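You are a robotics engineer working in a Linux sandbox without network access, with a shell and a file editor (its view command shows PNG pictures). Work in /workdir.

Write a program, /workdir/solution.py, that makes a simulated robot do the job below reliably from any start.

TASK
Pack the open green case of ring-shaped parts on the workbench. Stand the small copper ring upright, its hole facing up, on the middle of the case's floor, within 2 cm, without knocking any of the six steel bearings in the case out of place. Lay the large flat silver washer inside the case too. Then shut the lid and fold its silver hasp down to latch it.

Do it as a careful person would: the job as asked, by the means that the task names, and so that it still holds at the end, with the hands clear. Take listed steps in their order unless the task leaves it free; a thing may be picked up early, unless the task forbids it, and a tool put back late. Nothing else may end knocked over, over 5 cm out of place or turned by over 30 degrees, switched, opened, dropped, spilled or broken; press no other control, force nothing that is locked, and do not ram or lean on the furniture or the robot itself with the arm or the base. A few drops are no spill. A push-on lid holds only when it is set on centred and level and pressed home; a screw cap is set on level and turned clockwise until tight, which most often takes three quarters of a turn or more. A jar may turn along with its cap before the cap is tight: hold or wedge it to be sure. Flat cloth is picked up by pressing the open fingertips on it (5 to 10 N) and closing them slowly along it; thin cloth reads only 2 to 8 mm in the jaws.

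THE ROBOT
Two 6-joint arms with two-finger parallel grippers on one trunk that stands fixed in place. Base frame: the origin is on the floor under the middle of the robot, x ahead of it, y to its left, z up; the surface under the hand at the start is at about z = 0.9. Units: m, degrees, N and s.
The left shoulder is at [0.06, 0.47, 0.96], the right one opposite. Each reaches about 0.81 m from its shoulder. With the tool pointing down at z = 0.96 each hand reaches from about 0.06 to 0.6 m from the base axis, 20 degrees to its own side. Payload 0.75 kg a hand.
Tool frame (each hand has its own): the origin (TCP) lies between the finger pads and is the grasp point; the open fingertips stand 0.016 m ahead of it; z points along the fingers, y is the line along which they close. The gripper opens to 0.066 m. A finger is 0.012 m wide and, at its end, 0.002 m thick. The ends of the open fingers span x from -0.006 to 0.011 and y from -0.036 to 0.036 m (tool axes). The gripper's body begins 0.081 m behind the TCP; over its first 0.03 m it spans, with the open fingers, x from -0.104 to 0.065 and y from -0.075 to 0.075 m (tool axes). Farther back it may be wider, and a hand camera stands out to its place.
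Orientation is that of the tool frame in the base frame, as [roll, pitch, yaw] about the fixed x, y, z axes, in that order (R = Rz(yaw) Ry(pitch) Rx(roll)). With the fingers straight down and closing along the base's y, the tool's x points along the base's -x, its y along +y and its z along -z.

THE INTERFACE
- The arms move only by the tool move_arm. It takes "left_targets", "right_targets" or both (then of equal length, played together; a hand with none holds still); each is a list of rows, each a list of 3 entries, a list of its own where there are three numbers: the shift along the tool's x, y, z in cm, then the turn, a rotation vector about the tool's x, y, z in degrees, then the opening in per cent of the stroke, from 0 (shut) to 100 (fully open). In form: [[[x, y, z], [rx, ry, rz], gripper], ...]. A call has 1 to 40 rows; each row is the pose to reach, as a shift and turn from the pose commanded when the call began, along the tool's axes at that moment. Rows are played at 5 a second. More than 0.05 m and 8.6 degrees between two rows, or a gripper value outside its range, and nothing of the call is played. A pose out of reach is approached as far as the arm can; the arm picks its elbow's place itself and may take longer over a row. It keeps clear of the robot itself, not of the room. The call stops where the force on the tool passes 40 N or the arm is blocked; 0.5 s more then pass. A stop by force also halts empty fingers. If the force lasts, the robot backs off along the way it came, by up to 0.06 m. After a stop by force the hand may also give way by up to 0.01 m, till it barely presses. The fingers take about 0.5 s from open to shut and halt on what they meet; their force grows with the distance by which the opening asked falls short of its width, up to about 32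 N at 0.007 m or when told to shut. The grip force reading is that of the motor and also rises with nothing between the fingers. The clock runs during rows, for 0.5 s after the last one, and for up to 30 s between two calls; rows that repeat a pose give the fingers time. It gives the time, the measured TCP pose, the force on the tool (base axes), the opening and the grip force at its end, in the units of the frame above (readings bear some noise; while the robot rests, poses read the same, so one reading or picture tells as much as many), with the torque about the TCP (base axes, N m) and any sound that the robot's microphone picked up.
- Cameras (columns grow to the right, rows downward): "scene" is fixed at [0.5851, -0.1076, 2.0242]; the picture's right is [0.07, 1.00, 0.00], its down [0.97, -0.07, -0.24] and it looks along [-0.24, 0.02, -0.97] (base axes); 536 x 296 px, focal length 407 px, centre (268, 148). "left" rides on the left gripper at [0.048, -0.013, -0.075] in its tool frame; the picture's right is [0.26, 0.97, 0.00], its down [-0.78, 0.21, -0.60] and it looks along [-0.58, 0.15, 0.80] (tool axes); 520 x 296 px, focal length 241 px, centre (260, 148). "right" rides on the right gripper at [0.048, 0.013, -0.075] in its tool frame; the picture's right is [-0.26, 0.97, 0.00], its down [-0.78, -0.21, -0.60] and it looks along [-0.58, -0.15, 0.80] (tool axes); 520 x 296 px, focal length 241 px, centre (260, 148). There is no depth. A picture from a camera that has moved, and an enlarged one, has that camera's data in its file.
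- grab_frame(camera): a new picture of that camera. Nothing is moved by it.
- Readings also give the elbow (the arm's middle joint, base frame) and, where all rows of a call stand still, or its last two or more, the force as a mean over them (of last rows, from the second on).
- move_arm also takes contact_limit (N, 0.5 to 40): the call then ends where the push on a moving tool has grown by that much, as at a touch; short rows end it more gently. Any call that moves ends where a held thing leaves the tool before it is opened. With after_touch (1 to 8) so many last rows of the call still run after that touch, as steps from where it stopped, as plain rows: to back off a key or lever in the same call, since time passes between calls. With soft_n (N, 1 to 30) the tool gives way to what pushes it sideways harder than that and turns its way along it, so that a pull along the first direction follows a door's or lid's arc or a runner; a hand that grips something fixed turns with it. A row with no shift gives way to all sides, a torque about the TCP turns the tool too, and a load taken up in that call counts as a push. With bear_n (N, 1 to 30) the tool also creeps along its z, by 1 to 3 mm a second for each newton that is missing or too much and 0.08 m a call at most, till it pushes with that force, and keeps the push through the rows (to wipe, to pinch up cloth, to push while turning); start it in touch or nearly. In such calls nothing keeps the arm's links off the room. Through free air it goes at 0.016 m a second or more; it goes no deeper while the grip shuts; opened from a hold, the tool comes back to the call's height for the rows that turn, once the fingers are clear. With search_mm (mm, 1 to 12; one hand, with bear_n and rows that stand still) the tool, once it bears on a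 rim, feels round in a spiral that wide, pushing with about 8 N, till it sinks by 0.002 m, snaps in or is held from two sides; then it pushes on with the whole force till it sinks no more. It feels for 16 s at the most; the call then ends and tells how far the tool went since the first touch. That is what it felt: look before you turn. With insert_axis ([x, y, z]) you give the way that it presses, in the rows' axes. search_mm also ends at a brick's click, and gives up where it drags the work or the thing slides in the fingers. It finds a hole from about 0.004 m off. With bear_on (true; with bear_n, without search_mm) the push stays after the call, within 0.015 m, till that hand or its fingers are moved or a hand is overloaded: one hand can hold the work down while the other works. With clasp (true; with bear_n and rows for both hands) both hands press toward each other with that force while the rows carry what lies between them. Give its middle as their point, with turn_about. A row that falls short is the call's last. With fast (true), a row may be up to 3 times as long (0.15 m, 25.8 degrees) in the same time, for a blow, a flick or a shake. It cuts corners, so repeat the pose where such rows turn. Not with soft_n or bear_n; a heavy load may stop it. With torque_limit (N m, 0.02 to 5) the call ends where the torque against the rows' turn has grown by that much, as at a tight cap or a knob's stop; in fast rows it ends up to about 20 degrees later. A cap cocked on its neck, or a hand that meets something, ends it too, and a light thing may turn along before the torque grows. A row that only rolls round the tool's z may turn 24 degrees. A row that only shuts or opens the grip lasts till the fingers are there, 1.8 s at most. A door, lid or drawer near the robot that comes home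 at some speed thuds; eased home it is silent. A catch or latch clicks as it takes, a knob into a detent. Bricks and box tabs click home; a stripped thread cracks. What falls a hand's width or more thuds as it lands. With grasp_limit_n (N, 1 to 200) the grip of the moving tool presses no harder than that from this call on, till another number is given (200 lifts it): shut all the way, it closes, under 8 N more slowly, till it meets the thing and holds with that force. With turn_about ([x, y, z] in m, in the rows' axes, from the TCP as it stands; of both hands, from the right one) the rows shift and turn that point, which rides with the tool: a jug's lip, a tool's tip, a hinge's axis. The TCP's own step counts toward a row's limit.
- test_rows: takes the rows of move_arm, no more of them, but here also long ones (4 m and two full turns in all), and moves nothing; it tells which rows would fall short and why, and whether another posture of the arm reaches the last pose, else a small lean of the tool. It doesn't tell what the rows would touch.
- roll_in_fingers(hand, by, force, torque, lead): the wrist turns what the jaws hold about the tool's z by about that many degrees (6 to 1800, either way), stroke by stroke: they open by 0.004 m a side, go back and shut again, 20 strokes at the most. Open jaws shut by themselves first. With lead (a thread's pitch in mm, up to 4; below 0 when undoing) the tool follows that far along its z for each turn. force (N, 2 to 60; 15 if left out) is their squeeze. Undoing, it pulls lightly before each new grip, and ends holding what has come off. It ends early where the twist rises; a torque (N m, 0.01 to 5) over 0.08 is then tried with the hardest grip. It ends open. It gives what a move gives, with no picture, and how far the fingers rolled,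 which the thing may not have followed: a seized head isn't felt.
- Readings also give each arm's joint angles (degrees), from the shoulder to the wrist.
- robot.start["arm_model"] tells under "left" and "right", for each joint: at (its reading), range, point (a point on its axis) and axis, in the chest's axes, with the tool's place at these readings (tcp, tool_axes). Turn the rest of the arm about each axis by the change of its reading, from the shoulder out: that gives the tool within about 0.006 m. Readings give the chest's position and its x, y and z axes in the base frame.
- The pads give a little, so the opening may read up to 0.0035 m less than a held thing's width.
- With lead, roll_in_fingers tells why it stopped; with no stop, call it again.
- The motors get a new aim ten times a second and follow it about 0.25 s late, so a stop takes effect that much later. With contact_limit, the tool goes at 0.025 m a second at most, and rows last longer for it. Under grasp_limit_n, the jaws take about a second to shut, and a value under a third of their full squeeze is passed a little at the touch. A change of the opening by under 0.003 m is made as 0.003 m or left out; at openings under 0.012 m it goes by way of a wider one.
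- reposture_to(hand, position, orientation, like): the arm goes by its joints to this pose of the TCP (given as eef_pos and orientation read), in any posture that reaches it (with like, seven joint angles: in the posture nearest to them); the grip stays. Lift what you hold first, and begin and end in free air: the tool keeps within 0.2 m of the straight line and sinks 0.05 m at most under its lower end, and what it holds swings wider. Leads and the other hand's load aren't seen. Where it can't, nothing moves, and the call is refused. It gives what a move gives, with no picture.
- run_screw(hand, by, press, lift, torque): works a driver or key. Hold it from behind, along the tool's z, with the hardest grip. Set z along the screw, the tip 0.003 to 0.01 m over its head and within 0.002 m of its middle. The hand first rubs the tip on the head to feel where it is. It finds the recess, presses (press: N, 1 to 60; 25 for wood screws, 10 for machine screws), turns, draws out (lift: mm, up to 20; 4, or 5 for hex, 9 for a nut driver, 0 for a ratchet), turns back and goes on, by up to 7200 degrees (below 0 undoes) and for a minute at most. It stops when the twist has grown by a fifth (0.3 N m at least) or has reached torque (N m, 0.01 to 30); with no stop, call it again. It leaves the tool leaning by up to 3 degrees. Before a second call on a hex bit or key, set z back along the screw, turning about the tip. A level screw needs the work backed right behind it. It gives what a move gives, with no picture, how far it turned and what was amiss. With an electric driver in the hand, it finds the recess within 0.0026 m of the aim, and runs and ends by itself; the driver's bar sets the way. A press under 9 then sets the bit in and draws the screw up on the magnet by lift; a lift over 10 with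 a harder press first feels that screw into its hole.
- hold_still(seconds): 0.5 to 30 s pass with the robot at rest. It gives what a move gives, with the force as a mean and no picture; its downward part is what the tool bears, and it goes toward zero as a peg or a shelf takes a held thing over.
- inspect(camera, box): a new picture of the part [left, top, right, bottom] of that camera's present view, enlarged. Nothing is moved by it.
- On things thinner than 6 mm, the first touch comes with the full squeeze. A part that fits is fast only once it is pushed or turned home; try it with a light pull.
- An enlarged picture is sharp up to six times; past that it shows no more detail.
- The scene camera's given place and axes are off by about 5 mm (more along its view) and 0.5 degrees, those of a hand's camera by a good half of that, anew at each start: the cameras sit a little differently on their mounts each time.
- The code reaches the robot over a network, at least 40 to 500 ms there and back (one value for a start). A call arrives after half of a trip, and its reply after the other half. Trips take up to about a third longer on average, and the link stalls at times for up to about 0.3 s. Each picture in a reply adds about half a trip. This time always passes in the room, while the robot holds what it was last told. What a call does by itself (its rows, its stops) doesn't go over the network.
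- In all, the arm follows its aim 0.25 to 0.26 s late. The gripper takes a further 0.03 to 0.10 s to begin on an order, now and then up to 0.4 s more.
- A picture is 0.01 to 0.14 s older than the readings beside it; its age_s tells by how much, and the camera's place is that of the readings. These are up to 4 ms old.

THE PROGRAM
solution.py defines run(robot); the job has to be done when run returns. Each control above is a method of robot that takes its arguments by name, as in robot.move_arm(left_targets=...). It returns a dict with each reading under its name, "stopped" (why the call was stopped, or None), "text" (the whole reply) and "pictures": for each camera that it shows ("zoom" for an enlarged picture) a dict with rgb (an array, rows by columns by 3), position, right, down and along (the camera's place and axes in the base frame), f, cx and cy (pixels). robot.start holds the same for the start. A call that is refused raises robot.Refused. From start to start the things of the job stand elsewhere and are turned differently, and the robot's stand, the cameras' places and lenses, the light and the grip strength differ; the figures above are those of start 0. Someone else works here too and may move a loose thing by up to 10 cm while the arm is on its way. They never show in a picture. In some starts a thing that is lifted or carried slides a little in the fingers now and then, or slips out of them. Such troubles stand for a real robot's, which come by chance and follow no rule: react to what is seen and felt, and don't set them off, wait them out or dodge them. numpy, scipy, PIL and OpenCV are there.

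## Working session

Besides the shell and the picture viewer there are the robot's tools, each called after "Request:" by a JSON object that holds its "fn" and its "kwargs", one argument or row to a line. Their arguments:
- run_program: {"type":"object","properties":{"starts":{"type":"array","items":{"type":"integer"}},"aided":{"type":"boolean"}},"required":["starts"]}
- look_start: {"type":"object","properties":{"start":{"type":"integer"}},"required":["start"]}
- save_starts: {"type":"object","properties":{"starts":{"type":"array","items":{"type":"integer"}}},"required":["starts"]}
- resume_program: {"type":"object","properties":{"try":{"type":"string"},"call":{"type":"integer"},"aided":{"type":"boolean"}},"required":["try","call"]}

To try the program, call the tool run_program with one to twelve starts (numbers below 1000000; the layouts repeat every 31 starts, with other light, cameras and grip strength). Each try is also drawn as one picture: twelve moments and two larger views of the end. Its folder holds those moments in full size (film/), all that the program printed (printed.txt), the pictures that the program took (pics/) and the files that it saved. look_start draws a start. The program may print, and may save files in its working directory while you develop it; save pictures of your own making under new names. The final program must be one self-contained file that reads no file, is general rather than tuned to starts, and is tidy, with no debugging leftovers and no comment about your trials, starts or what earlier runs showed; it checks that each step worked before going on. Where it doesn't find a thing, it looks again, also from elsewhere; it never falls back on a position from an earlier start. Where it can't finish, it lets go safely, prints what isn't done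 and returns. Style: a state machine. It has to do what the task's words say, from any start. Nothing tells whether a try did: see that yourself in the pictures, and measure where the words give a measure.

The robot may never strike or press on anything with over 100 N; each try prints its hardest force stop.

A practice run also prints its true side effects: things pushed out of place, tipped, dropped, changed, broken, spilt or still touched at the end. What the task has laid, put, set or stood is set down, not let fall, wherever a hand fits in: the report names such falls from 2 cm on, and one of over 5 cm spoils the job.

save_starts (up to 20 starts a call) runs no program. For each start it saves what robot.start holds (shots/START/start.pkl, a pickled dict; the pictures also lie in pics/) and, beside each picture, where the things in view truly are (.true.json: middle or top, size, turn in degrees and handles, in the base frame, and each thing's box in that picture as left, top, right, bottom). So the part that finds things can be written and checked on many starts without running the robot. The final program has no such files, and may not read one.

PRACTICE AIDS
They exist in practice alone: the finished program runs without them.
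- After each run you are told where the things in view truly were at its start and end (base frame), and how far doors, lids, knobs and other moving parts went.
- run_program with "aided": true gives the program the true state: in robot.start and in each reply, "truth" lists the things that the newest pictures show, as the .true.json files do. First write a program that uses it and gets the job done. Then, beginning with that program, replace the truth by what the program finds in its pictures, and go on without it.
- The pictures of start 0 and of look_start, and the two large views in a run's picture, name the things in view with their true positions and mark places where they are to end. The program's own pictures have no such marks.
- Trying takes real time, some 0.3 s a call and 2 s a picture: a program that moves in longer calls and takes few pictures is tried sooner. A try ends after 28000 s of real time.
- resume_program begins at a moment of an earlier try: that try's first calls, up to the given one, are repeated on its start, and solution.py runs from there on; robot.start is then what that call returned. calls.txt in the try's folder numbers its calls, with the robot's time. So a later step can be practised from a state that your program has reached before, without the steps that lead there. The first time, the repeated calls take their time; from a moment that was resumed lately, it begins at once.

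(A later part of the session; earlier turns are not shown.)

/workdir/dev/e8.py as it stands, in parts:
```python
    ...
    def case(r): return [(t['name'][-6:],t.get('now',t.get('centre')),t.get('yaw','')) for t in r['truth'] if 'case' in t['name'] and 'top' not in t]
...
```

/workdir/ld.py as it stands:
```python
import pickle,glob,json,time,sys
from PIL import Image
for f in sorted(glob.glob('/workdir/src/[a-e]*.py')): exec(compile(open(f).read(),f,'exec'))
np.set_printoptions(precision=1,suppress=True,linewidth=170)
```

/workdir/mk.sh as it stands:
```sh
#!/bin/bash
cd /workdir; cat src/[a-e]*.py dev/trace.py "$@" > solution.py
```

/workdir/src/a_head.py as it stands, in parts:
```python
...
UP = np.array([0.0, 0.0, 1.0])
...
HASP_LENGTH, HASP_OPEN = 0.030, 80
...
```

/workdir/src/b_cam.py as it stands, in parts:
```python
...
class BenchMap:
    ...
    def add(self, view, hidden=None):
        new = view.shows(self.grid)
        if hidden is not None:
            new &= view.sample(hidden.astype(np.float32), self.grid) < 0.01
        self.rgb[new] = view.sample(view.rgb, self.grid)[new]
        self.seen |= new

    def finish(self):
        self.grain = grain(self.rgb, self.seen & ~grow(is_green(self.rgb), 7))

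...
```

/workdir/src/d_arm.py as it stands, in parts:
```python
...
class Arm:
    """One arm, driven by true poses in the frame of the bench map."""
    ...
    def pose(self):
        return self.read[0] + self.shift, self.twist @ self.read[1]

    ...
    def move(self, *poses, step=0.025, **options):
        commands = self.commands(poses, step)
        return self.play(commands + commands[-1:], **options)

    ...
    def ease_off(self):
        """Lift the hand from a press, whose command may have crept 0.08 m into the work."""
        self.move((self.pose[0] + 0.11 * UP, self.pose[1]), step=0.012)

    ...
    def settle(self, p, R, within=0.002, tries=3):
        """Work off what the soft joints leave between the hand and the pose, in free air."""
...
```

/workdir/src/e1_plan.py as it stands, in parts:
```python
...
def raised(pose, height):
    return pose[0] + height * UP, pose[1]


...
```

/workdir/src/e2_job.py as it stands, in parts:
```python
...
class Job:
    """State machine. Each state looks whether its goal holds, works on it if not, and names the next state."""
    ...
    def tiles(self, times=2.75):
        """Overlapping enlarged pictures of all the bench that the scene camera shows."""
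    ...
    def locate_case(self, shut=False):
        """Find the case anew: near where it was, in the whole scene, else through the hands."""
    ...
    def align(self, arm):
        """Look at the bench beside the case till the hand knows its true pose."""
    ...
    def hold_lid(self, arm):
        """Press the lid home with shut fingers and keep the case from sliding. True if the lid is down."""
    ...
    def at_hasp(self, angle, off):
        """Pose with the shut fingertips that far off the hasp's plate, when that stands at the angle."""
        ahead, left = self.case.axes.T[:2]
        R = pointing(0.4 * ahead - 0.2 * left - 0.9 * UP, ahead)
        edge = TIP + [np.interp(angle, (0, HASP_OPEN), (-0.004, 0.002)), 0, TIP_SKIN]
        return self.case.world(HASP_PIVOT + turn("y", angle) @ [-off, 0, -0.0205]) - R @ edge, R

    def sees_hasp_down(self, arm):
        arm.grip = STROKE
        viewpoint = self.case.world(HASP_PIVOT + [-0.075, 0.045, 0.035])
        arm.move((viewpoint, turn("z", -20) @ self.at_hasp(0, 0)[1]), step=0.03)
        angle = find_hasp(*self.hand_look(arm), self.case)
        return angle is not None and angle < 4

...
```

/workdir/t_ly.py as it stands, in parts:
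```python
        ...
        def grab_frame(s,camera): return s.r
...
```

```bash
cd /workdir && for s in 27 15 24; do echo == $s; awk '/place_washer shut_lid/{p=1} p' runs/024_start$s/trace.txt | grep -vE "find_case|find_bearings|sightings|ferrule|fender" | cut -c1-150 | tail -42; done; cat t_slide.py
```

```text
== 27
86 t112 move r True to [ 521.4 -174.  1095.3] err [-1.1  0.3  1.8] 0.9 F [-15.7  -5.7  -0.5] open 65.7
87 t114 move r True to [ 581.9 -145.1 1075.3] err [-1.  -0.6  2.1] 0.7 F [-20.8  -6.5  -1.6] open 65.7
88 t114 case_has_moved False
89 t116 move r True to [ 595.7  -78.6 1070.9] err [0.5 0.7 1.3] 0.9 F [-23.5 -10.7  -2. ] open 65.7
   = truth 90 bearing case lid 36
   = truth 91 bearing case lid 10
91 t127 move r True to [425.4 -78.2 986.7] err [0.7 0.7 1.9] 0.7 F [15.4  8.7 -2.7] open 41.8
   = truth 92 bearing case lid 0
   = truth 92 bearing case ([453, 49, 924], '', 0)
   ! 92 ['heard: click']
92 t130 move r True to [ 425.2 -127.5  992.6] err [2.  1.6 2.6] 0.7 F [13.5 10.2 -3.2] open 41.8
93 t132 move r True to [ 424.7 -157.5 1048.6] err [-0.3  1.   2.1] 0.8 F [ -0.5   1.9 -10.1] open 41.8
94 t136 move r True to [ 210.  -469.8 1160.1] err [ 0.6 -1.1  1. ] 0.5 F [ -1.6  -1.  -10.3] open 41.8
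94 t136 shut_lid shut_lid
96 t136 bearings_in_place 0
96 t136 shut_lid latch
98 t141 move r True to [ 463.3  -24.  1038.9] err [ 1.   1.  -2.2] 0.9 F [-21.5 -24.4 -11.2] open 0.0
99 t141 case_has_moved False
100 t144 move r True to [463.3 -24.  974.9] err [-0.9  2.8  1.6] 0.9 F [18.8 21.8  3.9] open 0.0
   = truth 101 bearing case ([454, 51, 924], '', 0)
101 t146 bear_down [463.5 -20.2 976.3] [7.9, 9.4, 19.7]
101 t146 hold_lid True
   = truth 102 bearing case ([455, 52, 924], '', 0)
102 t150 move l True to [302.3  89.4 992. ] err [-2.5  3.4 -3.6] 0.7 F [-6.3 13.7 -2.6] open 66.0
103 t150 look left True [  6.4 -12.4   3.2] [-1.4 -1.3 -2.1] mount True
103 t150 find_hasp 86.55157471694076
104 t152 move l True to [351.5  47.7 986.4] err [-2.  -0.4 -0.3] 0.4 F [ 1.7 -2.9  7.2] open 0.0
   = truth 105 bearing case ([455, 53, 924], '', 0)
105 t154 move l True to [352.   47.7 983.4] err [ 1.   0.2 -2. ] 0.2 F [ 0.9 -3.5  7.2] open 0.0
   = truth 106 bearing case hasp 0
   = truth 106 bearing case ([464, 50, 924], '', 0)
106 t159 move l True to [389.   61.7 952.3] err [-12.8  -9.4  -3.6] 1.4 F [-12.7   0.6   5. ] open 0.0
107 t161 move l True to [336.1  47.4 952.3] err [ 0.7  0.6 -6.2] 0.2 F [  9.8 -17.   -1.2] open 0.0
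108 t163 move l True to [309.6  89.3 992. ] err [ 1.3 -1.2 -5.1] 0.1 F [  8.7 -15.4  -0.3] open 66.0
109 t163 look left True [  6.6 -12.    3.5] [-1.4 -1.4 -2.1] mount True
109 t163 find_hasp -8.439301821794638
109 t163 fold_hasp True
   = truth 110 bearing case ([464, 51, 924], '', 0)
110 t166 move r True to [ 463.5  -20.2 1086.3] err [ -6.   -4.9 -57.8] 0.7 F [10.8 10.8 -0.8] open 0.0
111 t170 move l True to [ 210.   470.2 1160.1] err [-0.4 -2.4 -1.9] 1.3 F [ -7.6  -2.6 -14.6] open 66.0
113 t176 move r True to [ 210.  -469.8 1160.1] err [ 2.3  2.9 -2.4] 0.4 F [ 1.5  1.9 -7.3] open 0.0
113 t176 latch None
== 15
67 t83 bearings_in_place 6
68 t91 move r True to [ 507.1 -171.  1094.5] err [ 1.5 -0.1 -4. ] 0.7 F [-16.9  -4.6  -1.1] open 65.5
69 t92 move r True to [ 567.  -140.9 1074.5] err [ 0.5  0.3 -4.8] 1.0 F [-20.4  -6.7  -2.4] open 65.5
70 t92 case_has_moved False
71 t94 move r True to [ 579.9  -74.3 1069.8] err [ 1.3  0.2 -6.1] 1.1 F [-21.3 -10.1  -1.2] open 65.5
   = truth 72 bearing case lid 33
   = truth 73 bearing case lid 8
73 t106 move r True to [407.  -77.2 986.7] err [ 0.6 -1.3 -1.2] 0.6 F [15.2  8.5 -2.2] open 41.7
   = truth 74 bearing case lid 0
   ! 74 ['heard: click']
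74 t109 move r True to [ 407.7 -128.5  989.5] err [ 1.6 -0.5 -0.7] 0.6 F [14.   8.8 -3.3] open 41.7
75 t110 move r True to [ 407.7 -158.5 1045.5] err [ 0.3 -1.1 -1.7] 0.7 F [-1.8  0.7 -9.9] open 41.7
76 t114 move r True to [ 210.1 -470.  1159.8] err [ 0.1  0.3 -1.9] 0.2 F [ 0.3  0.8 -9.2] open 41.7
76 t114 shut_lid shut_lid
78 t114 bearings_in_place 0
78 t114 shut_lid latch
80 t119 move r True to [ 442.9  -22.2 1038.8] err [ 0.2 -0.1 -5.8] 0.7 F [-12.9 -13.9  -4.9] open 0.0
81 t119 case_has_moved False
82 t122 move r True to [442.9 -22.2 974.8] err [0.9 1.  1.1] 0.6 F [17.9 18.8  7. ] open 0.0
   = truth 83 bearing case ([451, 51, 924], '', 0)
83 t124 bear_down [444.3 -20.2 975.4] [7.2, 8.6, 21.3]
83 t124 hold_lid True
   = truth 84 bearing case ([452, 53, 924], '', 0)
84 t128 move l True to [281.1  90.3 992. ] err [-0.3  2.4  1. ] 0.5 F [-4.9 11.2 -1.1] open 65.5
85 t128 look left True [-11.2 -10.4   0.5] [-1.1  0.1 -0.9] mount True
85 t128 find_hasp 83.05818618702187
86 t130 move l True to [330.6  48.9 986.4] err [-0.5  1.3  0.8] 0.5 F [ 1.  -0.9  6.9] open 0.0
   = truth 87 bearing case hasp 79
87 t131 move l True to [331.1  48.9 983.4] err [ 0.3 -0.7 -2.2] 0.5 F [ 1. -5.  9.] open 0.0
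   = truth 88 bearing case hasp 0
   = truth 88 bearing case ([461, 52, 924], '', 0)
88 t136 move l True to [368.   62.  952.3] err [-11.9  -8.8  -3.1] 1.2 F [-13.6   5.    2.5] open 0.0
89 t138 move l True to [316.   48.5 952.3] err [ 1.2 -1.1 -2.6] 0.4 F [  8.3 -15.2  -1.4] open 0.0
90 t140 move l True to [289.3  90.3 992. ] err [ 0.2 -0.8 -1.9] 0.4 F [  5.7 -13.   -0.9] open 65.9
91 t140 look left True [-10.9 -10.1   1. ] [-1.   0.  -0.8] mount True
91 t140 find_hasp -3.972829748782894
91 t140 fold_hasp True
   = truth 92 bearing case ([458, 51, 924], '', 0)
92 t143 move r True to [ 444.3  -20.2 1085.4] err [ -0.5  -0.5 -60.8] 1.0 F [-16.2 -18.3  -9.4] open 0.0
93 t147 move l True to [ 210.1  470.  1159.8] err [ 0.8 -1.7  0.1] 1.3 F [ -5.   -2.8 -10.6] open 65.9
95 t152 move r True to [ 210.1 -470.  1159.8] err [-0.9 -1.1 -2.4] 0.3 F [ 1.1  1.7 -8.4] open 0.0
95 t152 latch None
== 24
64 t81 place_washer shut_lid
66 t81 bearings_in_place 6
67 t88 move r True to [ 520.1 -262.2 1093.7] err [-1.8 -0.1  2.1] 0.9 F [ 1.6 -1.7  6.1] open 65.8
68 t89 move r True to [ 580.  -232.1 1073.7] err [-2.8  0.2  0.1] 0.6 F [-18.   -1.6  -0.2] open 65.8
69 t89 case_has_moved False
70 t91 move r True to [ 593.1 -165.5 1068.8] err [0.1 0.2 1.6] 0.9 F [-19.   -5.4   0. ] open 65.8
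   = truth 71 bearing case lid 31
   = truth 72 bearing case lid 8
72 t102 move r True to [ 417.8 -168.6  986.7] err [ 0.4 -0.5  2.4] 0.9 F [14.5  3.5 -2.5] open 41.8
   = truth 73 bearing case lid 0
   ! 73 ['heard: click']
73 t104 move r True to [ 418.2 -219.1  993.1] err [ 0.6 -1.6  2.6] 0.6 F [13.3  4.7 -3.1] open 41.8
74 t106 move r True to [ 418.3 -249.1 1049.1] err [-1.3 -1.4  1.6] 0.6 F [ 0.7  2.  -9.4] open 41.8
75 t109 move r True to [ 210.1 -470.1 1159.8] err [-1.3  1.7  2.4] 0.3 F [ 1.   3.3 -8.5] open 41.8
75 t109 shut_lid shut_lid
76 t109 shut_lid latch
78 t113 move r True to [ 453.  -113.6 1039.1] err [-1.3 -1.4  0.7] 0.5 F [-12.8 -12.2  -4.9] open 0.0
79 t113 case_has_moved False
80 t116 move r True to [ 453.  -113.6  975.1] err [-0.4  0.8  3.2] 0.7 F [1.7 3.2 9.2] open 0.0
   = truth 81 bearing case ([452, -48, 924], '', 0)
81 t118 bear_down [ 455.3 -110.2  977.9] [3.3, 2.6, 23.4]
81 t118 hold_lid True
82 t122 move l True to [291.   -3.1 992. ] err [-3.4  1.3  0.4] 0.5 F [-5.5 15.3 -3.1] open 65.8
83 t122 look left True [0.5 0.8 3.9] [-2.2  1.6  0.7] mount True
83 t122 find_hasp 84.5455275328948
84 t124 move l True to [340.8 -44.  986.4] err [ 0.9  0.5 -1.1] 0.5 F [ 1.2 -6.   7.5] open 0.0
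   = truth 85 bearing case hasp 0
   = truth 85 bearing case ([455, -47, 924], '', 0)
85 t130 move l True to [378.1 -32.9 952.3] err [-15.7  -8.5  -2.5] 1.5 F [-6.4 -4.7  7.2] open 0.0
   = truth 86 bearing case ([456, -47, 924], '', 0)
86 t132 move l True to [322.4 -44.5 952.3] err [-0.  -1.6 -1.7] 0.7 F [  9.5 -24.3   0.7] open 0.0
87 t133 move l True to [295.2  -3.1 992. ] err [-0.5 -0.5 -0.5] 0.6 F [  7.2 -19.3   0.9] open 65.8
88 t133 look left True [0.9 0.9 3.6] [-2.2  1.5  0.8] mount True
88 t133 find_hasp -6.129747625208405
88 t133 fold_hasp True
89 t137 move r True to [ 455.3 -110.2 1087.9] err [ -0.1  -0.6 -28. ] 0.6 F [-11.3 -11.2  -8.5] open 0.0
90 t141 move l True to [ 210.1  469.9 1159.8] err [-2.5 -0.2 -0.4] 0.8 F [ -4.5  -1.5 -11.6] open 65.8
92 t146 move r True to [ 210.1 -470.1 1159.8] err [ 1.   0.3 -3.2] 0.6 F [ 1.7  2.4 -9.1] open 0.0
92 t146 latch None
exec(open('ld.py').read())
# place of the held thing in the tool frame, reply by reply
for run in sorted(sum([glob.glob('runs/%s*'%a) for a in sys.argv[1:]],[])):
    log=pickle.load(open(run+'/log.pkl','rb')); out=[]
    for i,(n,k,r) in enumerate(log):
        for side in('left','right'):
            if r.get(side+'_grasp_force',0)>5 and r[side+'_opening']>0.01 and n=='move_arm':
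                p=np.array(r[side+'_eef_pos']); R=turn('xyz',r[side+'_orientation'])
                for t in r['truth']:
                    if t['name'] in('copper ferrule','fender washer') and np.linalg.norm(t['centre']-p)<0.035:
                        q=R.T@(t['centre']-p)*1000; out.append('%d%s(%.0f,%.0f t%d g%.0f)'%(i,t['name'][0],q[0],q[2],t['tilt'],r[side+'_grasp_force']))
    print(run[5:],' '.join(out))
```

```bash
cd /workdir && tail -n 30 dev/e9.py dev/e8.py dev/e7.py; cat ld.py; cat t_hasp.py; cat runs/024_start27/calls.txt | sed -n 92,100p | cut -c1-200
```

```text
==> dev/e9.py <==
def _shake(self):
    spot=np.array([0.36,self.case.middle[1]+0.27,BENCH_Z]); arm=self.left
    for lean in (10,30,-25,0,18,35):
        part=self.locate(WASHER); Planner.LEANS=(lean,)
        plan=Planner([arm],self.case,self.back,self.clutter,self.bits(WASHER),WASHER,part,[]).carry(spot); plan.gate=plan.goal
        ok=self.take(WASHER,part,plan); n=0
        if ok:
            for n in range(1,5):
                d=np.array([0.02,0.05,0])*(-1)**n
                if not self.travel(arm,overhead(WASHER.grasp(spot+d,plan.leave[0]+20*(-1)**n,lean))): break
            else:
                n='all'; self.carry(WASHER,plan) and self.set_down(WASHER,part,plan); self.note(WASHER,Part(spot))
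        print(lean,plan.take,ok,n); self.let_go()
Job.place_ring=_shake

==> dev/e8.py <==
def run(robot):
    _tap[0] = robot = Tap(robot); r=robot.start
    def case(r): return [(t['name'][-6:],t.get('now',t.get('centre')),t.get('yaw','')) for t in r['truth'] if 'case' in t['name'] and 'top' not in t]
    def rel(side,d,n=2,g=0.042,**k):
        R=turn('xyz',robot.last[side+'_orientation'])
        rows=[[(R.T@np.array(d)*100*t).tolist(),[0,0,0],100*g/STROKE] for t in list(np.arange(1,n+1)/n)+[1]]
        r=robot.move_arm(**{side+'_targets':rows},**k)
        q=robot.grab_frame(camera=side)
        print(d,np.array(r[side+'_eef_pos'])*1000,np.array(r[side+'_contact_force']),r.get('heard'),case(q))
    robot.inspect(camera='scene',box=[170,110,290,240]); rel('right',[0,0,0])
    for i in range(8): rel('right',[0,-0.008,0])
    robot.save()

==> dev/e7.py <==
def run(robot):
    robot=Tap(robot); r=robot.start
    def rel(side,d,n=3,**k):
        R=turn('xyz',robot.last[side+'_orientation'])
        rows=[[(R.T@np.array(d)*100*t).tolist(),[0,0,0],0] for t in list(np.arange(1,n+1)/n)+[1]]
        r=robot.move_arm(**{side+'_targets':rows},**k)
        print(side,d,'L',np.array(r['left_eef_pos'])*1000,np.array(r['left_contact_force']),'R',np.array(r['right_eef_pos'])*1000,np.array(r['right_contact_force']),[t.get('now',t['centre']) for t in r['truth'] if 'case' in t['name'] and 'top' not in t])
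        return r
    robot.grab_frame(camera='left')
    R=turn('xyz',r['right_orientation'])
    try: rel('right',[0,0,0],n=5,bear_n=15,bear_on=True,insert_axis=(-R.T@UP).tolist())
    except robot.Refused as e: print('refused',e); rel('right',[0,0,0],n=5,bear_n=15,bear_on=True)
    for i in range(8):
        r=rel('left',[0.002,0,0])
        if 'click' in str(r.get('heard')): break
    rel('left',[0.002,0,0]); rel('left',[-0.04,0,0.01]); rel('right',[0,0,0.05]); 
import pickle,glob,json,time,sys
from PIL import Image
for f in sorted(glob.glob('/workdir/src/[a-e]*.py')): exec(compile(open(f).read(),f,'exec'))
np.set_printoptions(precision=1,suppress=True,linewidth=170)
exec(open('ld.py').read())
import re
class R:
    def __init__(s,st): s.start=st
def samples(runs):
  for run in runs:
    log=pickle.load(open(run+'/log.pkl','rb')); T=open(run+'/trace.txt').read()
    arm=Arm(R(log[0][2]),'left',BenchMap())
    for m in re.finditer(r'(\d+) t\d+ look left \w+ \[(.*?)\] \[(.*?)\] mount.*\n.*find_hasp (.*)',T):
        i=int(m.group(1)); arm.take_in([l[2] for l in log[:i] if 'left_eef_pos' in l[2]][-1])
        arm.shift=np.array(m.group(2).split(),float)/1000; arm.twist=rotmat(np.radians(np.array(m.group(3).split(),float)))
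        c=list(re.finditer(r'find_case Case\(\[ *([\d.-]+) +([\d.-]+) *\] ([\d.-]+)',T[:m.start()]))[-1]
        case=Case(float(c.group(1))/1000,float(c.group(2))/1000,float(c.group(3)),0)
        mv=list(re.finditer(r'move l \w+ to \[(.*?)\]',T[:m.start()]))[-1]
        case.middle[:2]=np.array(mv.group(1).split(),float)[:2]/1000-(case.axes@(HASP_PIVOT+[-0.075,0.045,0]))[:2]
        true=[t['now'] for l in log[:i+1] for t in l[2].get('truth',[]) if t['name']=='bearing case hasp'][-1]
        v=arm.hand_view(View.of(log[i][2]['pictures']['left']))
        yield run,i,v,~arm.unhidden(v),case,true,m.group(4)
if __name__=='__main__':
    ims=[]
    for run,i,v,h,case,true,got in samples(['runs/016_start11','runs/018_start11','runs/023_start45','runs/022_start80']):
        if true>40 and len(ims)>0: continue
        c=v.pixels(case.world(HASP_PIVOT-[0.005,0,0.012])).astype(int); k=4
        im=cv2.resize(v.rgb,None,fx=k,fy=k,interpolation=cv2.INTER_CUBIC)
        for s in case.hasp_solids(true): cv2.polylines(im,[cv2.convexHull(((v.pixels(s)+.5)*k).round().astype(np.int32))],True,(255,255,0),1)
        im=cv2.copyMakeBorder(im,240,240,240,240,0)[c[1]*k:c[1]*k+480,c[0]*k:c[0]*k+480].copy()
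        cv2.putText(im,'%s %.1f %s'%(run[5:],true,got[:5]),(5,20),0,0.6,(255,255,0),1); ims.append(im)
    ims=(ims+[ims[0]*0]*6)[:6]
    Image.fromarray(np.vstack([np.hstack(ims[:3]),np.hstack(ims[3:])])).save('my/a.png')
92 130.3 s move_arm
93 131.8 s move_arm
94 135.7 s move_arm
95 135.8 s inspect
96 136.2 s inspect
97 136.5 s inspect
98 141.1 s move_arm
99 141.3 s inspect
100 143.9 s move_arm
```

```bash
cd /workdir && cat > dev/h1.py <<'EOF'

HOLD = 18; DOWN = 0.0
def _state(job, tag):
    r = job.robot.last; T = {t['name']: t for t in r['truth']}
    lid = T.get('bearing case lid', {}); h = T.get('bearing case hasp', {})
    home = job.at_hasp(0, 0)[0]
    print(tag, 'hasp %.1f' % h.get('now', -99), np.array(h.get('centre', [0]*3)) * 1000, 'lid', np.array(lid.get('centre', [0]*3)) * 1000,
          'L', (job.left.pose[0] - home) * 1000, np.array(r['left_contact_force']), 'R', job.right.pose[0] * 1000, np.array(r['right_contact_force']))
def _exp(job):
    for view, hidden in job.tiles(): job.bench.add(view, hidden)
    job.bench.finish(); job.locate_case(shut=True)
    for arm in job.arms: job.align(arm)
    job.locate_case(shut=True); _state(job, 'start') if 'left_contact_force' in job.robot.last else 0
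    b = Arm.bear_down; Arm.bear_down = lambda s, n: b(s, HOLD)
    job.hold_lid(job.right); _state(job, 'held')
    arm = job.left; job.sees_hasp_down(arm); arm.grip = 0.0; _state(job, 'looked')
    above = job.at_hasp(HASP_OPEN, 0.015)
    arm.move(raised(above, 0.02), above); arm.settle(*job.at_hasp(HASP_OPEN, 0.012), 0.002, 2)
    home, R = job.at_hasp(0, 0)
    ahead, stiff = job.case.axes[:, 0], np.cross(UP, home - arm.shoulder)
    for a in (64, 48, 32, 16):
        arm.move(job.at_hasp(a, 0.002), step=0.003); _state(job, 'a%d' % a)
    for o in range(0, 22, 3):
        arm.move((home + o / 1000 * (stiff / (stiff @ ahead) - DOWN * UP), R), step=0.003); _state(job, 'o%d' % o)
    arm.move(job.at_hasp(0, 0.008), job.at_hasp(0, 0.04), step=0.008); job.sees_hasp_down(arm); _state(job, 'back')
    job.right.ease_off(); _state(job, 'off')
Job.run = _exp
EOF
./mk.sh dev/h1.py
```

```text
(no output)
```

Request:
{"fn": "resume_program", "kwargs": {
  "try": "024_start27",
  "call": 96,
  "aided": true
}}

```text
start 27: the program crashed; ended at 136 s after 0 calls; force stops 0; side effects: none; picture: runs/025_start27/film.png
truly, at the start (base frame, m): bearing case top [0.45, 0.05, 0.905], turned -90.0 degrees; ball bearing middle [0.41, 0.05, 0.908], turned -87.0 degrees; ball bearing middle [0.485, 0.05, 0.908], turned -95.0 degrees; fender washer middle [0.444, 0.294, 0.901], turned 24.0 degrees; bearing case lid middle [0.57, 0.049, 1.027], turned to 110.0 degrees (shut 0.0, open 110.0); bearing case hasp middle [0.606, 0.05, 1.125], turned to 80.0 degrees (shut 0.0, open 80.0); brass knob middle [0.4, -0.28, 0.913], turned 0.0 degrees; moisture meter switch middle [0.577, 0.421, 0.93], slid to -0.0 (shut 0.0, open 0.012); moisture meter middle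 [0.569, 0.468, 0.913], turned 100.0 degrees; started nail middle [0.62, -0.35, 0.975], slid to 0.0 (shut 0.0, open 0.025); cordless driver chuck middle [0.63, 0.276, 1.094], turned to -0.0 degrees (shut 0.0, open 360.0); walnut serving board middle [0.63, -0.56, 0.91], turned 90.0 degrees; south top bench drawer middle [0.479, -0.435, 0.77], slid to -0.0 (shut 0.0, open 0.38); bar clamp middle [0.6, 0.759, 0.912], turned 0.0 degrees; north top bench drawer middle [0.479, 0.545, 0.77], slid to 0.0 (shut 0.0, open 0.38); ball bearing middle [0.41, 0.13, 0.908], turned -93.0 degrees
truly, at the end (base frame, m): fender washer middle [0.45, 0.092, 0.906], turned 26.0 degrees; bearing case lid middle [0.452, 0.049, 0.954], turned to -0.0 degrees (shut 0.0, open 110.0); bearing case hasp middle [0.347, 0.05, 0.955], turned to 79.6 degrees (shut 0.0, open 80.0); brass knob middle [0.4, -0.28, 0.913], turned 0.0 degrees; moisture meter middle [0.569, 0.468, 0.913], turned 100.0 degrees; moisture meter switch middle [0.577, 0.421, 0.93], slid to -0.0 (shut 0.0, open 0.012)
truly, parts that move: bearing case lid turns from 0 (shut) to 110 (open) degrees: 110 at the start, -0 to 110 on the way, -0 at the end; bearing case hasp turns from 0 (shut) to 80 (open) degrees: 80 at the start, 79.6 to 80 on the way, 79.6 at the end; moisture meter switch slides from 0 (shut) to 12 (open) mm: -0 at the start, -0 to -0 on the way, -0 at the end; started nail slides from 0 (shut) to 25 (open) mm: 0 at the start, 0 to 0 on the way, 0 at the end; cordless driver chuck turns from 0 (shut) to 360 (open) degrees: -0 at the start, -0 to -0 on the way, -0 at the end; south top bench drawer slides from 0 (shut) to 380 (open) mm: -0 at the start, -0 to -0 on the way, -0 at the end; north top bench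 drawer slides from 0 (shut) to 380 (open) mm: 0 at the start, 0 to 0 on the way, 0 at the end; centre top bench drawer slides from 0 (shut) to 380 (open) mm: 0 at the start, 0 to 0 on the way, 0 at the end
Traceback (most recent call last):
  File "solution.py", line 1502, in run
    try: _run(t)
         ~~~~^^^
  File "solution.py", line 1449, in run
    Job(robot).run()
    ~~~^^^^^^^
  File "solution.py", line 1020, in __init__
    self.left, self.right = self.arms = [Arm(robot, side, self.bench) for side in ("left", "right")]
                                         ~~~^^^^^^^^^^^^^^^^^^^^^^^^^
  File "solution.py", line 639, in __init__
    given = View.of(robot.start["pictures"][side])
                    ~~~~~~~~~~~~~~~~~~~~~~~^^^^^^
KeyError: 'left'
```

```bash
cd /workdir && python - <<'EOF'
import pickle
log=pickle.load(open('runs/024_start27/log.pkl','rb'))
print(log[94][2].keys(), log[94][2]['pictures'].keys())
EOF
cat > dev/res.py <<'EOF'

_init = Job.__init__
def _resumed(job, robot):
    now = robot._r.hold_still(seconds=0.5)
    st = dict(robot.start); st.update({k: v for k, v in now.items() if k != 'pictures'})
    st['arm_model'] = _ARM_MODEL
    st['pictures'] = {c: robot._r.grab_frame(camera=c)['pictures'][c] for c in ('scene', 'left', 'right')}
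    robot.start = robot.last = st; _init(job, robot)
Job.__init__ = _resumed
EOF
python - <<'EOF'
import pickle,numpy as np,json
log=pickle.load(open('/workdir/runs/024_start27/log.pkl','rb'))
open('/workdir/dev/res.py','a').write('_ARM_MODEL = '+json.dumps(log[0][2]['arm_model'],default=lambda a:np.array(a).tolist())+'\n')
l2=pickle.load(open('/workdir/runs/024_start15/log.pkl','rb'))
print(log[0][2]['arm_model']['left']); print(l2[0][2]['arm_model']['left'])
EOF
./mk.sh dev/res.py dev/h1.py
```

```text
dict_keys(['stopped', 'text', 't', 'left_eef_pos', 'left_orientation', 'left_contact_force', 'left_wrist_torque', 'left_opening', 'left_grasp_force', 'left_joint angles', 'left_elbow', 'right_eef_pos', 'right_orientation', 'right_contact_force', 'right_wrist_torque', 'right_opening', 'right_grasp_force', 'right_joint angles', 'right_elbow', "right joints allow a turn about the tool's z of", 'chest position', 'chest axes', 'truth', 'pictures']) dict_keys([])
{'at': [0.08, -19.33, 0.0, 90.85, -0.11, 108.91, 0.13], 'range': [[-175.0, 175.0], [-104.0, 70.0], [0.0, 0.0], [2.0, 178.0], [-175.0, 175.0], [-105.0, 126.0], [-175.0, 175.0]], 'point': [[0.06, 0.47, -0.0481], [0.06, 0.47, 0.0], [0.06, 0.47, 0.0], [0.0169, 0.4701, 0.3028], [0.2066, 0.4698, 0.3662], [0.3014, 0.4697, 0.3979], [0.3006, 0.4699, 0.2931]], 'axis': [[0.0, 0.0, -1.0], [0.0014, 1.0, 0.0], [0.0, 0.0, 0.0], [0.0014, 1.0, 0.0], [-0.9485, 0.0013, -0.3169], [0.0008, 1.0, 0.0018], [0.0076, -0.0018, 1.0]], 'slides': [False, False, False, False, False, False, False], 'tcp': [0.3, 0.47, 0.1981], 'tool_axes': [[-1.0, -0.0023, 0.0068], [-0.0023, 1.0, 0.0018], [-0.0068, 0.0018, -1.0]]}
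{'at': [-0.15, -19.24, 0.0, 90.76, 0.04, 108.85, -0.23], 'range': [[-175.0, 175.0], [-104.0, 70.0], [0.0, 0.0], [2.0, 178.0], [-175.0, 175.0], [-105.0, 126.0], [-175.0, 175.0]], 'point': [[0.06, 0.47, -0.048], [0.06, 0.47, 0.0], [0.06, 0.47, 0.0], [0.0173, 0.4699, 0.3029], [0.207, 0.4704, 0.3663], [0.3019, 0.4706, 0.398], [0.3012, 0.4706, 0.2933]], 'axis': [[0.0, 0.0, -1.0], [-0.0026, 1.0, 0.0], [0.0, 0.0, 0.0], [-0.0026, 1.0, 0.0], [-0.9484, -0.0025, -0.3171], [-0.0024, 1.0, -0.0007], [0.0062, 0.0007, 1.0]], 'slides': [False, False, False, False, False, False, False], 'tcp': [0.3007, 0.4705, 0.1983], 'tool_axes': [[-1.0, 0.0008, 0.0054], [0.0008, 1.0, -0.0008], [-0.0055, -0.0007, -1.0]]}
```

Request:
{"fn": "resume_program", "kwargs": {
  "try": "024_start27",
  "call": 96,
  "aided": true
}}

```text
start 27: the program crashed; ended at 136 s after 0 calls; force stops 0; side effects: none; picture: runs/026_start27/film.png
truly, at the start (base frame, m): bearing case top [0.45, 0.05, 0.905], turned -90.0 degrees; ball bearing middle [0.41, 0.05, 0.908], turned -87.0 degrees; ball bearing middle [0.485, 0.05, 0.908], turned -95.0 degrees; fender washer middle [0.444, 0.294, 0.901], turned 24.0 degrees; bearing case lid middle [0.57, 0.049, 1.027], turned to 110.0 degrees (shut 0.0, open 110.0); bearing case hasp middle [0.606, 0.05, 1.125], turned to 80.0 degrees (shut 0.0, open 80.0); brass knob middle [0.4, -0.28, 0.913], turned 0.0 degrees; moisture meter switch middle [0.577, 0.421, 0.93], slid to -0.0 (shut 0.0, open 0.012); moisture meter middle [0.569, 0.468, 0.913], turned 100.0 degrees; started nail middle [0.62, -0.35, 0.975], slid to 0.0 (shut 0.0, open 0.025); cordless driver chuck middle [0.63, 0.276, 1.094], turned to -0.0 degrees (shut 0.0, open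 360.0); walnut serving board middle [0.63, -0.56, 0.91], turned 90.0 degrees; south top bench drawer middle [0.479, -0.435, 0.77], slid to -0.0 (shut 0.0, open 0.38); bar clamp middle [0.6, 0.759, 0.912], turned 0.0 degrees; north top bench drawer middle [0.479, 0.545, 0.77], slid to 0.0 (shut 0.0, open 0.38); ball bearing middle [0.41, 0.13, 0.908], turned -93.0 degrees
truly, at the end (base frame, m): bearing case lid middle [0.452, 0.049, 0.954], turned to -0.0 degrees (shut 0.0, open 110.0); bearing case hasp middle [0.347, 0.05, 0.955], turned to 79.6 degrees (shut 0.0, open 80.0); brass knob middle [0.4, -0.28, 0.913], turned 0.0 degrees; moisture meter middle [0.569, 0.468, 0.913], turned 100.0 degrees; moisture meter switch middle [0.577, 0.421, 0.93], slid to -0.0 (shut 0.0, open 0.012)
truly, parts that move: bearing case lid turns from 0 (shut) to 110 (open) degrees: 110 at the start, -0 to 110 on the way, -0 at the end; bearing case hasp turns from 0 (shut) to 80 (open) degrees: 80 at the start, 79.6 to 80 on the way, 79.6 at the end; moisture meter switch slides from 0 (shut) to 12 (open) mm: -0 at the start, -0 to -0 on the way, -0 at the end; started nail slides from 0 (shut) to 25 (open) mm: 0 at the start, 0 to 0 on the way, 0 at the end; cordless driver chuck turns from 0 (shut) to 360 (open) degrees: -0 at the start, -0 to -0 on the way, -0 at the end; south top bench drawer slides from 0 (shut) to 380 (open) mm: -0 at the start, -0 to -0 on the way, -0 at the end; north top bench drawer slides from 0 (shut) to 380 (open) mm: 0 at the start, 0 to 0 on the way, 0 at the end
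le "<frozen runpy>", line 203, in _run_module_as_main
  File "<frozen runpy>", line 88, in _run_code
          ~~~~~~~~~~~~~~^^^^^^^^^^^^^^^
  File "<frozen runpy>", line 294, in run_path
  File "<frozen runpy>", line 98, in _run_module_code
  File "<frozen runpy>", line 88, in _run_code
  File "solution.py", line 1514, in <module>
    _ARM_MODEL = {"left": {"at": [0.08, -19.33, 0.0, 90.85, -0.11, 108.91, 0.13], "range": [[-175.0, 175.0], [-104.0, 70.0], [0.0, 0.0], [2.0, 178.0], [-175.0, 175.0], [-105.0, 126.0], [-175.0, 175.0]], "point": [[0.06, 0.47, -0.0481], [0.06, 0.47, 0.0], [0.06, 0.47, 0.0], [0.0169, 0.4701, 0.3028], [0.2066, 0.4698, 0.3662], [0.3014, 0.4697, 0.3979], [0.3006, 0.4699, 0.2931]], "axis": [[0.0, 0.0, -1.0], [0.0014, 1.0, 0.0], [0.0, 0.0, 0.0], [0.0014, 1.0, 0.0], [-0.9485, 0.0013, -0.3169], [0.0008, 1.0, 0.0018], [0.0076, -0.0018, 1.0]], "slides": [false, false, false, false, false, false, false], "tcp": [0.3, 0.47, 0.1981], "tool_axes": [[-1.0, -0.0023, 0.0068], [-0.0023, 1.0, 0.0018], [-0.0068, 0.0018, -1.0]]}, "right": {"at": [-0.11, -19.27, 0.0, 90.78, -0.05, 108.91, -0.23], "range": [[-175.0, 175.0], [-104.0, 70.0], [0.0, 0.0], [2.0, 178.0], [-175.0, 175.0], [-105.0, 126.0], [-175.0, 175.0]], "point": [[0.06, -0.47, -0.048], [0.06, -0.47, 0.0], [0.06, -0.47, 0.0], [0.0172, -0.4699, 0.3028], [0.2069, -0.4703, 0.3663], [0.3017, -0.4705, 0.398], [0.3009, -0.4705, 0.2932]], "axis": [[0.0, 0.0, 1.0], [0.0019, 1.0, 0.0], [0.0, 0.0, 0.0], [0.0019, 1.0, 0.0], [0.9484, -0.0018, 0.3171], [0.0022, 1.0, -0.0008], [-0.0074, -0.0008, -1.0]], "slides": [false, false, false, false, false, false, false], "tcp": [0.3003, -0.4706, 0.1982], "tool_axes": [[-1.0, -0.0011, 0.0066], [-0.0011, 1.0, -0.0008], [-0.0066, -0.0008, -1.0]]}}
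                                                                                                                                                                                                                                                                                                                                                                                                                                                                                                                                                                      ^^^^^
NameError: name 'false' is not defined. Did you mean: 'False'?
```

```bash
cd /workdir && rm dev/res.py && python - <<'EOF'
s=open('dev/h1.py').read()
a=s.index("    for view, hidden in job.tiles()"); b=s.index("    b = Arm.bear_down")
s=s[:a]+"    job.locate_case(shut=True)\n"+s[b:]
s=s.replace("Job.run = _exp","Job.latch = _exp; Job.place_ring = lambda job: 'shut_lid'")
open('dev/h1.py','w').write(s)
EOF
./mk.sh dev/h1.py
```

```text
(no output)
```

Request:
{"fn": "run_program", "kwargs": {
  "starts": [27,11],
  "aided": true
}}

```text
start 27: the program ran to its end; ended at 101 s after 60 calls; force stops 0; side effects: none; picture: runs/027_start27/film.png
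truly, at the start (base frame, m): bearing case top [0.45, 0.05, 0.905], turned -90.0 degrees; ball bearing middle [0.41, 0.05, 0.908], turned -87.0 degrees; ball bearing middle [0.485, 0.05, 0.908], turned -95.0 degrees; fender washer middle [0.444, 0.294, 0.901], turned 24.0 degrees; bearing case lid middle [0.57, 0.049, 1.027], turned to 110.0 degrees (shut 0.0, open 110.0); bearing case hasp middle [0.606, 0.05, 1.125], turned to 80.0 degrees (shut 0.0, open 80.0); brass knob middle [0.4, -0.28, 0.913], turned 0.0 degrees; moisture meter switch middle [0.577, 0.421, 0.93], slid to -0.0 (shut 0.0, open 0.012); moisture meter middle [0.569, 0.468, 0.913], turned 100.0 degrees; started nail middle [0.62, -0.35, 0.975], slid to 0.0 (shut 0.0, open 0.025); cordless driver chuck middle [0.63, 0.276, 1.094], turned to -0.0 degrees (shut 0.0, open 360.0); walnut serving board middle [0.63, -0.56, 0.91], turned 90.0 degrees; south top bench drawer middle [0.479, -0.435, 0.77], slid to -0.0 (shut 0.0, open 0.38); bar clamp middle [0.6, 0.759, 0.912], turned 0.0 degrees; north top bench drawer middle [0.479, 0.545, 0.77], slid to 0.0 (shut 0.0, open 0.38); ball bearing middle [0.41, 0.13, 0.908], turned -93.0 degrees
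truly, at the end (base frame, m): copper ferrule middle [0.436, -0.135, 0.908], turned -79.0 degrees; fender washer middle [0.444, 0.294, 0.901], turned 24.0 degrees; bearing case lid middle [0.461, 0.047, 0.954], turned to -0.0 degrees (shut 0.0, open 110.0); bearing case hasp middle [0.373, 0.056, 0.94], turned to -0.0 degrees (shut 0.0, open 80.0); bearing case middle [0.462, 0.048, 0.924], turned -95.0 degrees; centre top bench drawer middle [0.479, 0.055, 0.77], slid to 0.0 (shut 0.0, open 0.38); brass knob middle [0.4, -0.28, 0.913], turned 0.0 degrees; shelf beam middle [0.62, -0.27, 0.93], turned 90.0 degrees; cordless driver chuck middle [0.63, 0.276, 1.094], turned to -0.0 degrees (shut 0.0, open 360.0); cordless driver trigger middle [0.684, 0.266, 1.051], slid to -0.0 (shut 0.0, open 0.008); started nail middle [0.62, -0.35, 0.975], slid to 0.0 (shut 0.0, open 0.025); hammer middle [0.76, -0.29, 0.916], turned 90.0 degrees; cordless driver middle [0.72, 0.26, 1.035], turned 170.0 degrees; centre middle bench drawer middle [0.479, 0.055, 0.641], slid to 0.0 (shut 0.0, open 0.38); battery pack middle [0.72, 0.26, 0.924], turned 170.0 degrees; moisture meter switch middle [0.577, 0.421, 0.93], slid to -0.0 (shut 0.0, open 0.012)
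truly, parts that move: bearing case lid turns from 0 (shut) to 110 (open) degrees: 110 at the start, -0 to 110 on the way, -0 at the end; bearing case hasp turns from 0 (shut) to 80 (open) degrees: 80 at the start, -0 to 80 on the way, -0 at the end; moisture meter switch slides from 0 (shut) to 12 (open) mm: -0 at the start, -0 to -0 on the way, -0 at the end; started nail slides from 0 (shut) to 25 (open) mm: 0 at the start, 0 to 0 on the way, 0 at the end; cordless driver chuck turns from 0 (shut) to 360 (open) degrees: -0 at the start, -0 to -0 on the way, -0 at the end; south top bench drawer slides from 0 (shut) to 380 (open) mm: -0 at the start, -0 to -0 on the way, -0 at the end; north top bench drawer slides from 0 (shut) to 380 (open) mm: 0 at the start, 0 to 0 on the way, 0 at the end; centre top bench drawer slides from 0 (shut) to 380 (open) mm: 0 at the start, 0 to 0 on the way, 0 at the end
held hasp 79.6 [346.  51. 955.] lid [450.  51. 954.] L [-157.2  425.1  205.3] [ 1.6 -0.1  0.9] R [461.  -21.1 976.8] [ 8.7  8.7 20.3]
looked hasp 79.6 [347.  52. 955.] lid [451.  52. 954.] L [-68.   42.1  41.1] [-6.4 14.1 -2.8] R [461.  -21.1 976.8] [ 7.4  7.6 25.6]
a64 hasp 65.9 [348.  53. 951.] lid [451.  52. 954.] L [-14.1   1.7  16.3] [ 1.6 -4.2  9.9] R [461.  -21.1 976.8] [ 3.7  4.9 24.9]
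a48 hasp 64.3 [348.  53. 951.] lid [451.  52. 954.] L [-12.6   0.7  13.7] [-10.2  15.5   1.8] R [461.  -21.1 976.8] [ 4.7  3.9 25. ]
a32 hasp 53.9 [350.  53. 948.] lid [452.  52. 954.] L [-10.8  -0.6  12.2] [-3.6  0.  11.1] R [461.  -21.1 976.8] [ 2.5  2.1 24.9]
a16 hasp 29.5 [355.  53. 942.] lid [452.  52. 954.] L [-7.9 -1.9  6.8] [-6.2  3.8  7.5] R [461.  -21.1 976.8] [ 8.1  6.9 27.3]
o0 hasp 5.1 [363.  53. 940.] lid [452.  53. 954.] L [-2.2 -0.7 -2.5] [-12.2  13.7  -1.3] R [461.  -21.1 976.8] [ 4.1  3.2 23.9]
o3 hasp 1.6 [364.  53. 940.] lid [453.  53. 954.] L [-1.2  1.6 -3.4] [-13.1  14.8  -1.4] R [461.  -21.1 976.8] [ 3.7  1.9 23.7]
o6 hasp -0.0 [364.  53. 940.] lid [453.  53. 954.] L [-0.4  2.  -3.9] [-13.4  11.3  -0.2] R [461.  -21.1 976.8] [ 3.   2.3 22.2]
o9 hasp -0.0 [365.  53. 940.] lid [453.  53. 954.] L [-0.1  1.6 -3.7] [-8.4  0.5 -6.2] R [461.  -21.1 976.8] [ 2.4  0.4 21.1]
o12 hasp -0.0 [367.  54. 940.] lid [455.  53. 954.] L [ 1.8  1.9 -3.1] [  0.4 -13.7   0.2] R [461.  -21.1 976.8] [ 2.9  0.8 18.5]
o15 hasp -0.0 [372.  54. 940.] lid [460.  50. 954.] L [ 7.2  4.7 -2.5] [ -1.6 -13.3   0.2] R [461.  -21.1 976.8] [ 2.6  0.5 19.9]
o18 hasp -0.0 [372.  54. 940.] lid [460.  50. 954.] L [ 7.4  4.5 -2.3] [-4.7 -9.4 -4.2] R [461.  -21.1 976.8] [ 3.5 -1.1 18.4]
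o21 hasp -0.0 [376.  55. 940.] lid [465.  48. 954.] L [12.3  8.  -2.4] [-6.5 -3.1 -4. ] R [461.  -21.1 976.8] [ 4.5 -0.6 18.3]
back hasp -0.0 [376.  55. 940.] lid [465.  48. 954.] L [-66.6  41.6  34.7] [  7.2 -15.6   0.8] R [461.  -21.1 976.8] [ 2.9 -1.  18.9]
off hasp -0.0 [373.  56. 940.] lid [461.  47. 954.] L [-66.6  41.6  34.7] [  8.4 -12.6   0.1] R [ 457.8  -25.6 1029.5] [ 5.3  6.2 -4.6]
Done: the ring and the washer are in the case, the lid is shut and the hasp is latched.

start 11: the program ran to its end; ended at 107 s after 56 calls; force stops 0; side effects: none; picture: runs/027_start11/film.png
truly, at the start (base frame, m): copper ferrule middle [0.525, -0.255, 0.908], turned -145.0 degrees; bearing case top [0.45, -0.05, 0.905], turned -90.0 degrees; ball bearing middle [0.41, -0.05, 0.908], turned -87.0 degrees; ball bearing middle [0.485, -0.05, 0.908], turned -95.0 degrees; fender washer middle [0.422, 0.319, 0.901], turned 62.0 degrees; bearing case lid middle [0.57, -0.051, 1.027], turned to 110.0 degrees (shut 0.0, open 110.0); bearing case hasp middle [0.606, -0.05, 1.125], turned to 80.0 degrees (shut 0.0, open 80.0); brass knob middle [0.4, -0.38, 0.913], turned 0.0 degrees; started nail middle [0.62, -0.45, 0.975], slid to 0.0 (shut 0.0, open 0.025); bar clamp middle [0.6, 0.659, 0.912], turned 0.0 degrees; moisture meter middle [0.569, 0.368, 0.913], turned 100.0 degrees; moisture meter switch middle [0.577, 0.321, 0.93], slid to -0.0 (shut 0.0, open 0.012); bar clamp jaw middle [0.555, 0.656, 0.912], slid to -0.0 (shut 0.0, open 0.16); shelf beam middle [0.62, -0.37, 0.93], turned 90.0 degrees; bar clamp pad middle [0.547, 0.69, 0.912], slid to 0.0 (shut 0.0, open 0.024); ball bearing middle [0.41, -0.13, 0.908], turned -95.0 degrees
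truly, at the end (base frame, m): copper ferrule middle [0.525, -0.255, 0.908], turned -145.0 degrees; fender washer middle [0.422, 0.319, 0.901], turned 62.0 degrees; bearing case lid middle [0.454, -0.048, 0.954], turned to -0.0 degrees (shut 0.0, open 110.0); bearing case hasp middle [0.366, -0.047, 0.94], turned to -0.0 degrees (shut 0.0, open 80.0); bearing case middle [0.455, -0.047, 0.924], turned -90.0 degrees; old nail middle [0.62, -0.29, 0.959], slid to 0.016 (shut 0.0, open 0.025); brass knob middle [0.4, -0.38, 0.913], turned 0.0 degrees; shelf beam middle [0.62, -0.37, 0.93], turned 90.0 degrees; cordless driver chuck middle [0.63, 0.176, 1.094], turned to -0.0 degrees (shut 0.0, open 360.0); cordless driver trigger middle [0.684, 0.166, 1.051], slid to -0.0 (shut 0.0, open 0.008); cordless driver direction switch middle [0.691, 0.169, 1.07], slid to 0.0 (shut 0.0, open 0.008); cordless driver middle [0.72, 0.16, 1.035], turned 170.0 degrees; hammer middle [0.76, -0.39, 0.916], turned 90.0 degrees; battery pack middle [0.72, 0.16, 0.924], turned 170.0 degrees; moisture meter switch middle [0.577, 0.321, 0.93], slid to -0.0 (shut 0.0, open 0.012)
truly, parts that move: bearing case lid turns from 0 (shut) to 110 (open) degrees: 110 at the start, -0 to 110 on the way, -0 at the end; bearing case hasp turns from 0 (shut) to 80 (open) degrees: 80 at the start, -0 to 80 on the way, -0 at the end; started nail slides from 0 (shut) to 25 (open) mm: 0 at the start, 0 to 0 on the way, 0 at the end; moisture meter switch slides from 0 (shut) to 12 (open) mm: -0 at the start, -0 to -0 on the way, -0 at the end; bar clamp jaw slides from 0 (shut) to 160 (open) mm: -0 at the start, -0 to -0 on the way, -0 at the end; bar clamp pad slides from 0 (shut) to 24 (open) mm: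 0 at the start, 0 to 0 on the way, 0 at the end; cordless driver chuck turns from 0 (shut) to 360 (open) degrees: -0 at the start, -0 to -0 on the way, -0 at the end; centre top bench drawer slides from 0 (shut) to 380 (open) mm: 0 at the start, 0 to 0 on the way, 0 at the end
held hasp 79.6 [347. -48. 955.] lid [451. -49. 954.] L [-151.5  525.9  207.4] [1.5 0.  0.6] R [ 457.3 -121.3  976.9] [ 3.4  3.1 24.2]
looked hasp 79.6 [347. -48. 955.] lid [452. -48. 954.] L [-64.4  41.9  40.9] [-5.5 17.2 -2.6] R [ 457.3 -121.3  976.9] [ 1.   1.5 24.4]
a64 hasp 74.1 [348. -48. 953.] lid [452. -48. 954.] L [-11.8   1.3  19.1] [ 2.6 -7.6  9.7] R [ 457.3 -121.3  976.9] [-7.7 -6.6 18. ]
a48 hasp 65.8 [348. -48. 951.] lid [452. -48. 954.] L [-11.1   1.2  14.4] [ 3.1 -7.7 11.8] R [ 457.3 -121.3  976.9] [-4.6 -3.3 24.9]
a32 hasp 61.4 [349. -48. 950.] lid [452. -48. 954.] L [-10.7   0.7  13.2] [ 0.4 -5.3 13.8] R [ 457.3 -121.3  976.9] [-4.9 -3.9 23.4]
a16 hasp 45.5 [352. -48. 946.] lid [452. -48. 954.] L [-9.5 -1.7  9.5] [-9.9 16.4  4.9] R [ 457.3 -121.3  976.9] [-5.  -4.1 23.3]
o0 hasp 34.6 [354. -48. 943.] lid [452. -48. 954.] L [-7.1 -3.1  7.8] [-14.5  21.5   3.3] R [ 457.3 -121.3  976.9] [-0.6 -2.  24.3]
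o3 hasp 18.1 [359. -48. 941.] lid [453. -48. 954.] L [-5.2 -1.9  1.4] [-5.3  0.2  6.9] R [ 457.3 -121.3  976.9] [-2.6 -1.7 24. ]
o6 hasp 16.2 [360. -48. 941.] lid [453. -48. 954.] L [-4.6 -1.6  1. ] [-5.8 -2.4  5.7] R [ 457.3 -121.3  976.9] [-2.3 -2.  24.7]
o9 hasp 11.3 [361. -48. 940.] lid [453. -48. 954.] L [-2.8 -0.5 -0.4] [-5.8 -3.6  6.6] R [ 457.3 -121.3  976.9] [-0.2 -0.2 22.8]
o12 hasp 0.3 [365. -47. 940.] lid [454. -48. 954.] L [ 1.2  2.  -3.6] [-5.4 -2.6  4.7] R [ 457.3 -121.3  976.9] [ 0.3 -0.9 24. ]
o15 hasp -0.0 [365. -47. 940.] lid [454. -48. 954.] L [ 1.4  2.  -3.8] [-4.5 -8.2  7.2] R [ 457.3 -121.3  976.9] [-1.1 -1.9 23.4]
o18 hasp -0.0 [365. -47. 940.] lid [454. -48. 954.] L [ 1.6  1.6 -3.9] [-8.3 -2.1  6. ] R [ 457.3 -121.3  976.9] [-1.3 -1.9 24.5]
o21 hasp -0.0 [366. -47. 940.] lid [454. -48. 954.] L [ 2.   2.2 -3.6] [-11.9   4.1   3.6] R [ 457.3 -121.3  976.9] [-1.  -2.6 22.7]
back hasp -0.0 [366. -47. 940.] lid [454. -47. 954.] L [-66.3  42.   39.1] [  5.8 -19.    2.6] R [ 457.3 -121.3  976.9] [-1.9 -2.6 23.4]
off hasp -0.0 [366. -47. 940.] lid [454. -48. 954.] L [-66.3  42.   39.1] [  5.6 -15.    0.3] R [ 457.4 -122.3 1053.2] [-10.2 -10.1  -8.5]
Done: the ring and the washer are in the case, the lid is shut and the hasp is latched.
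```

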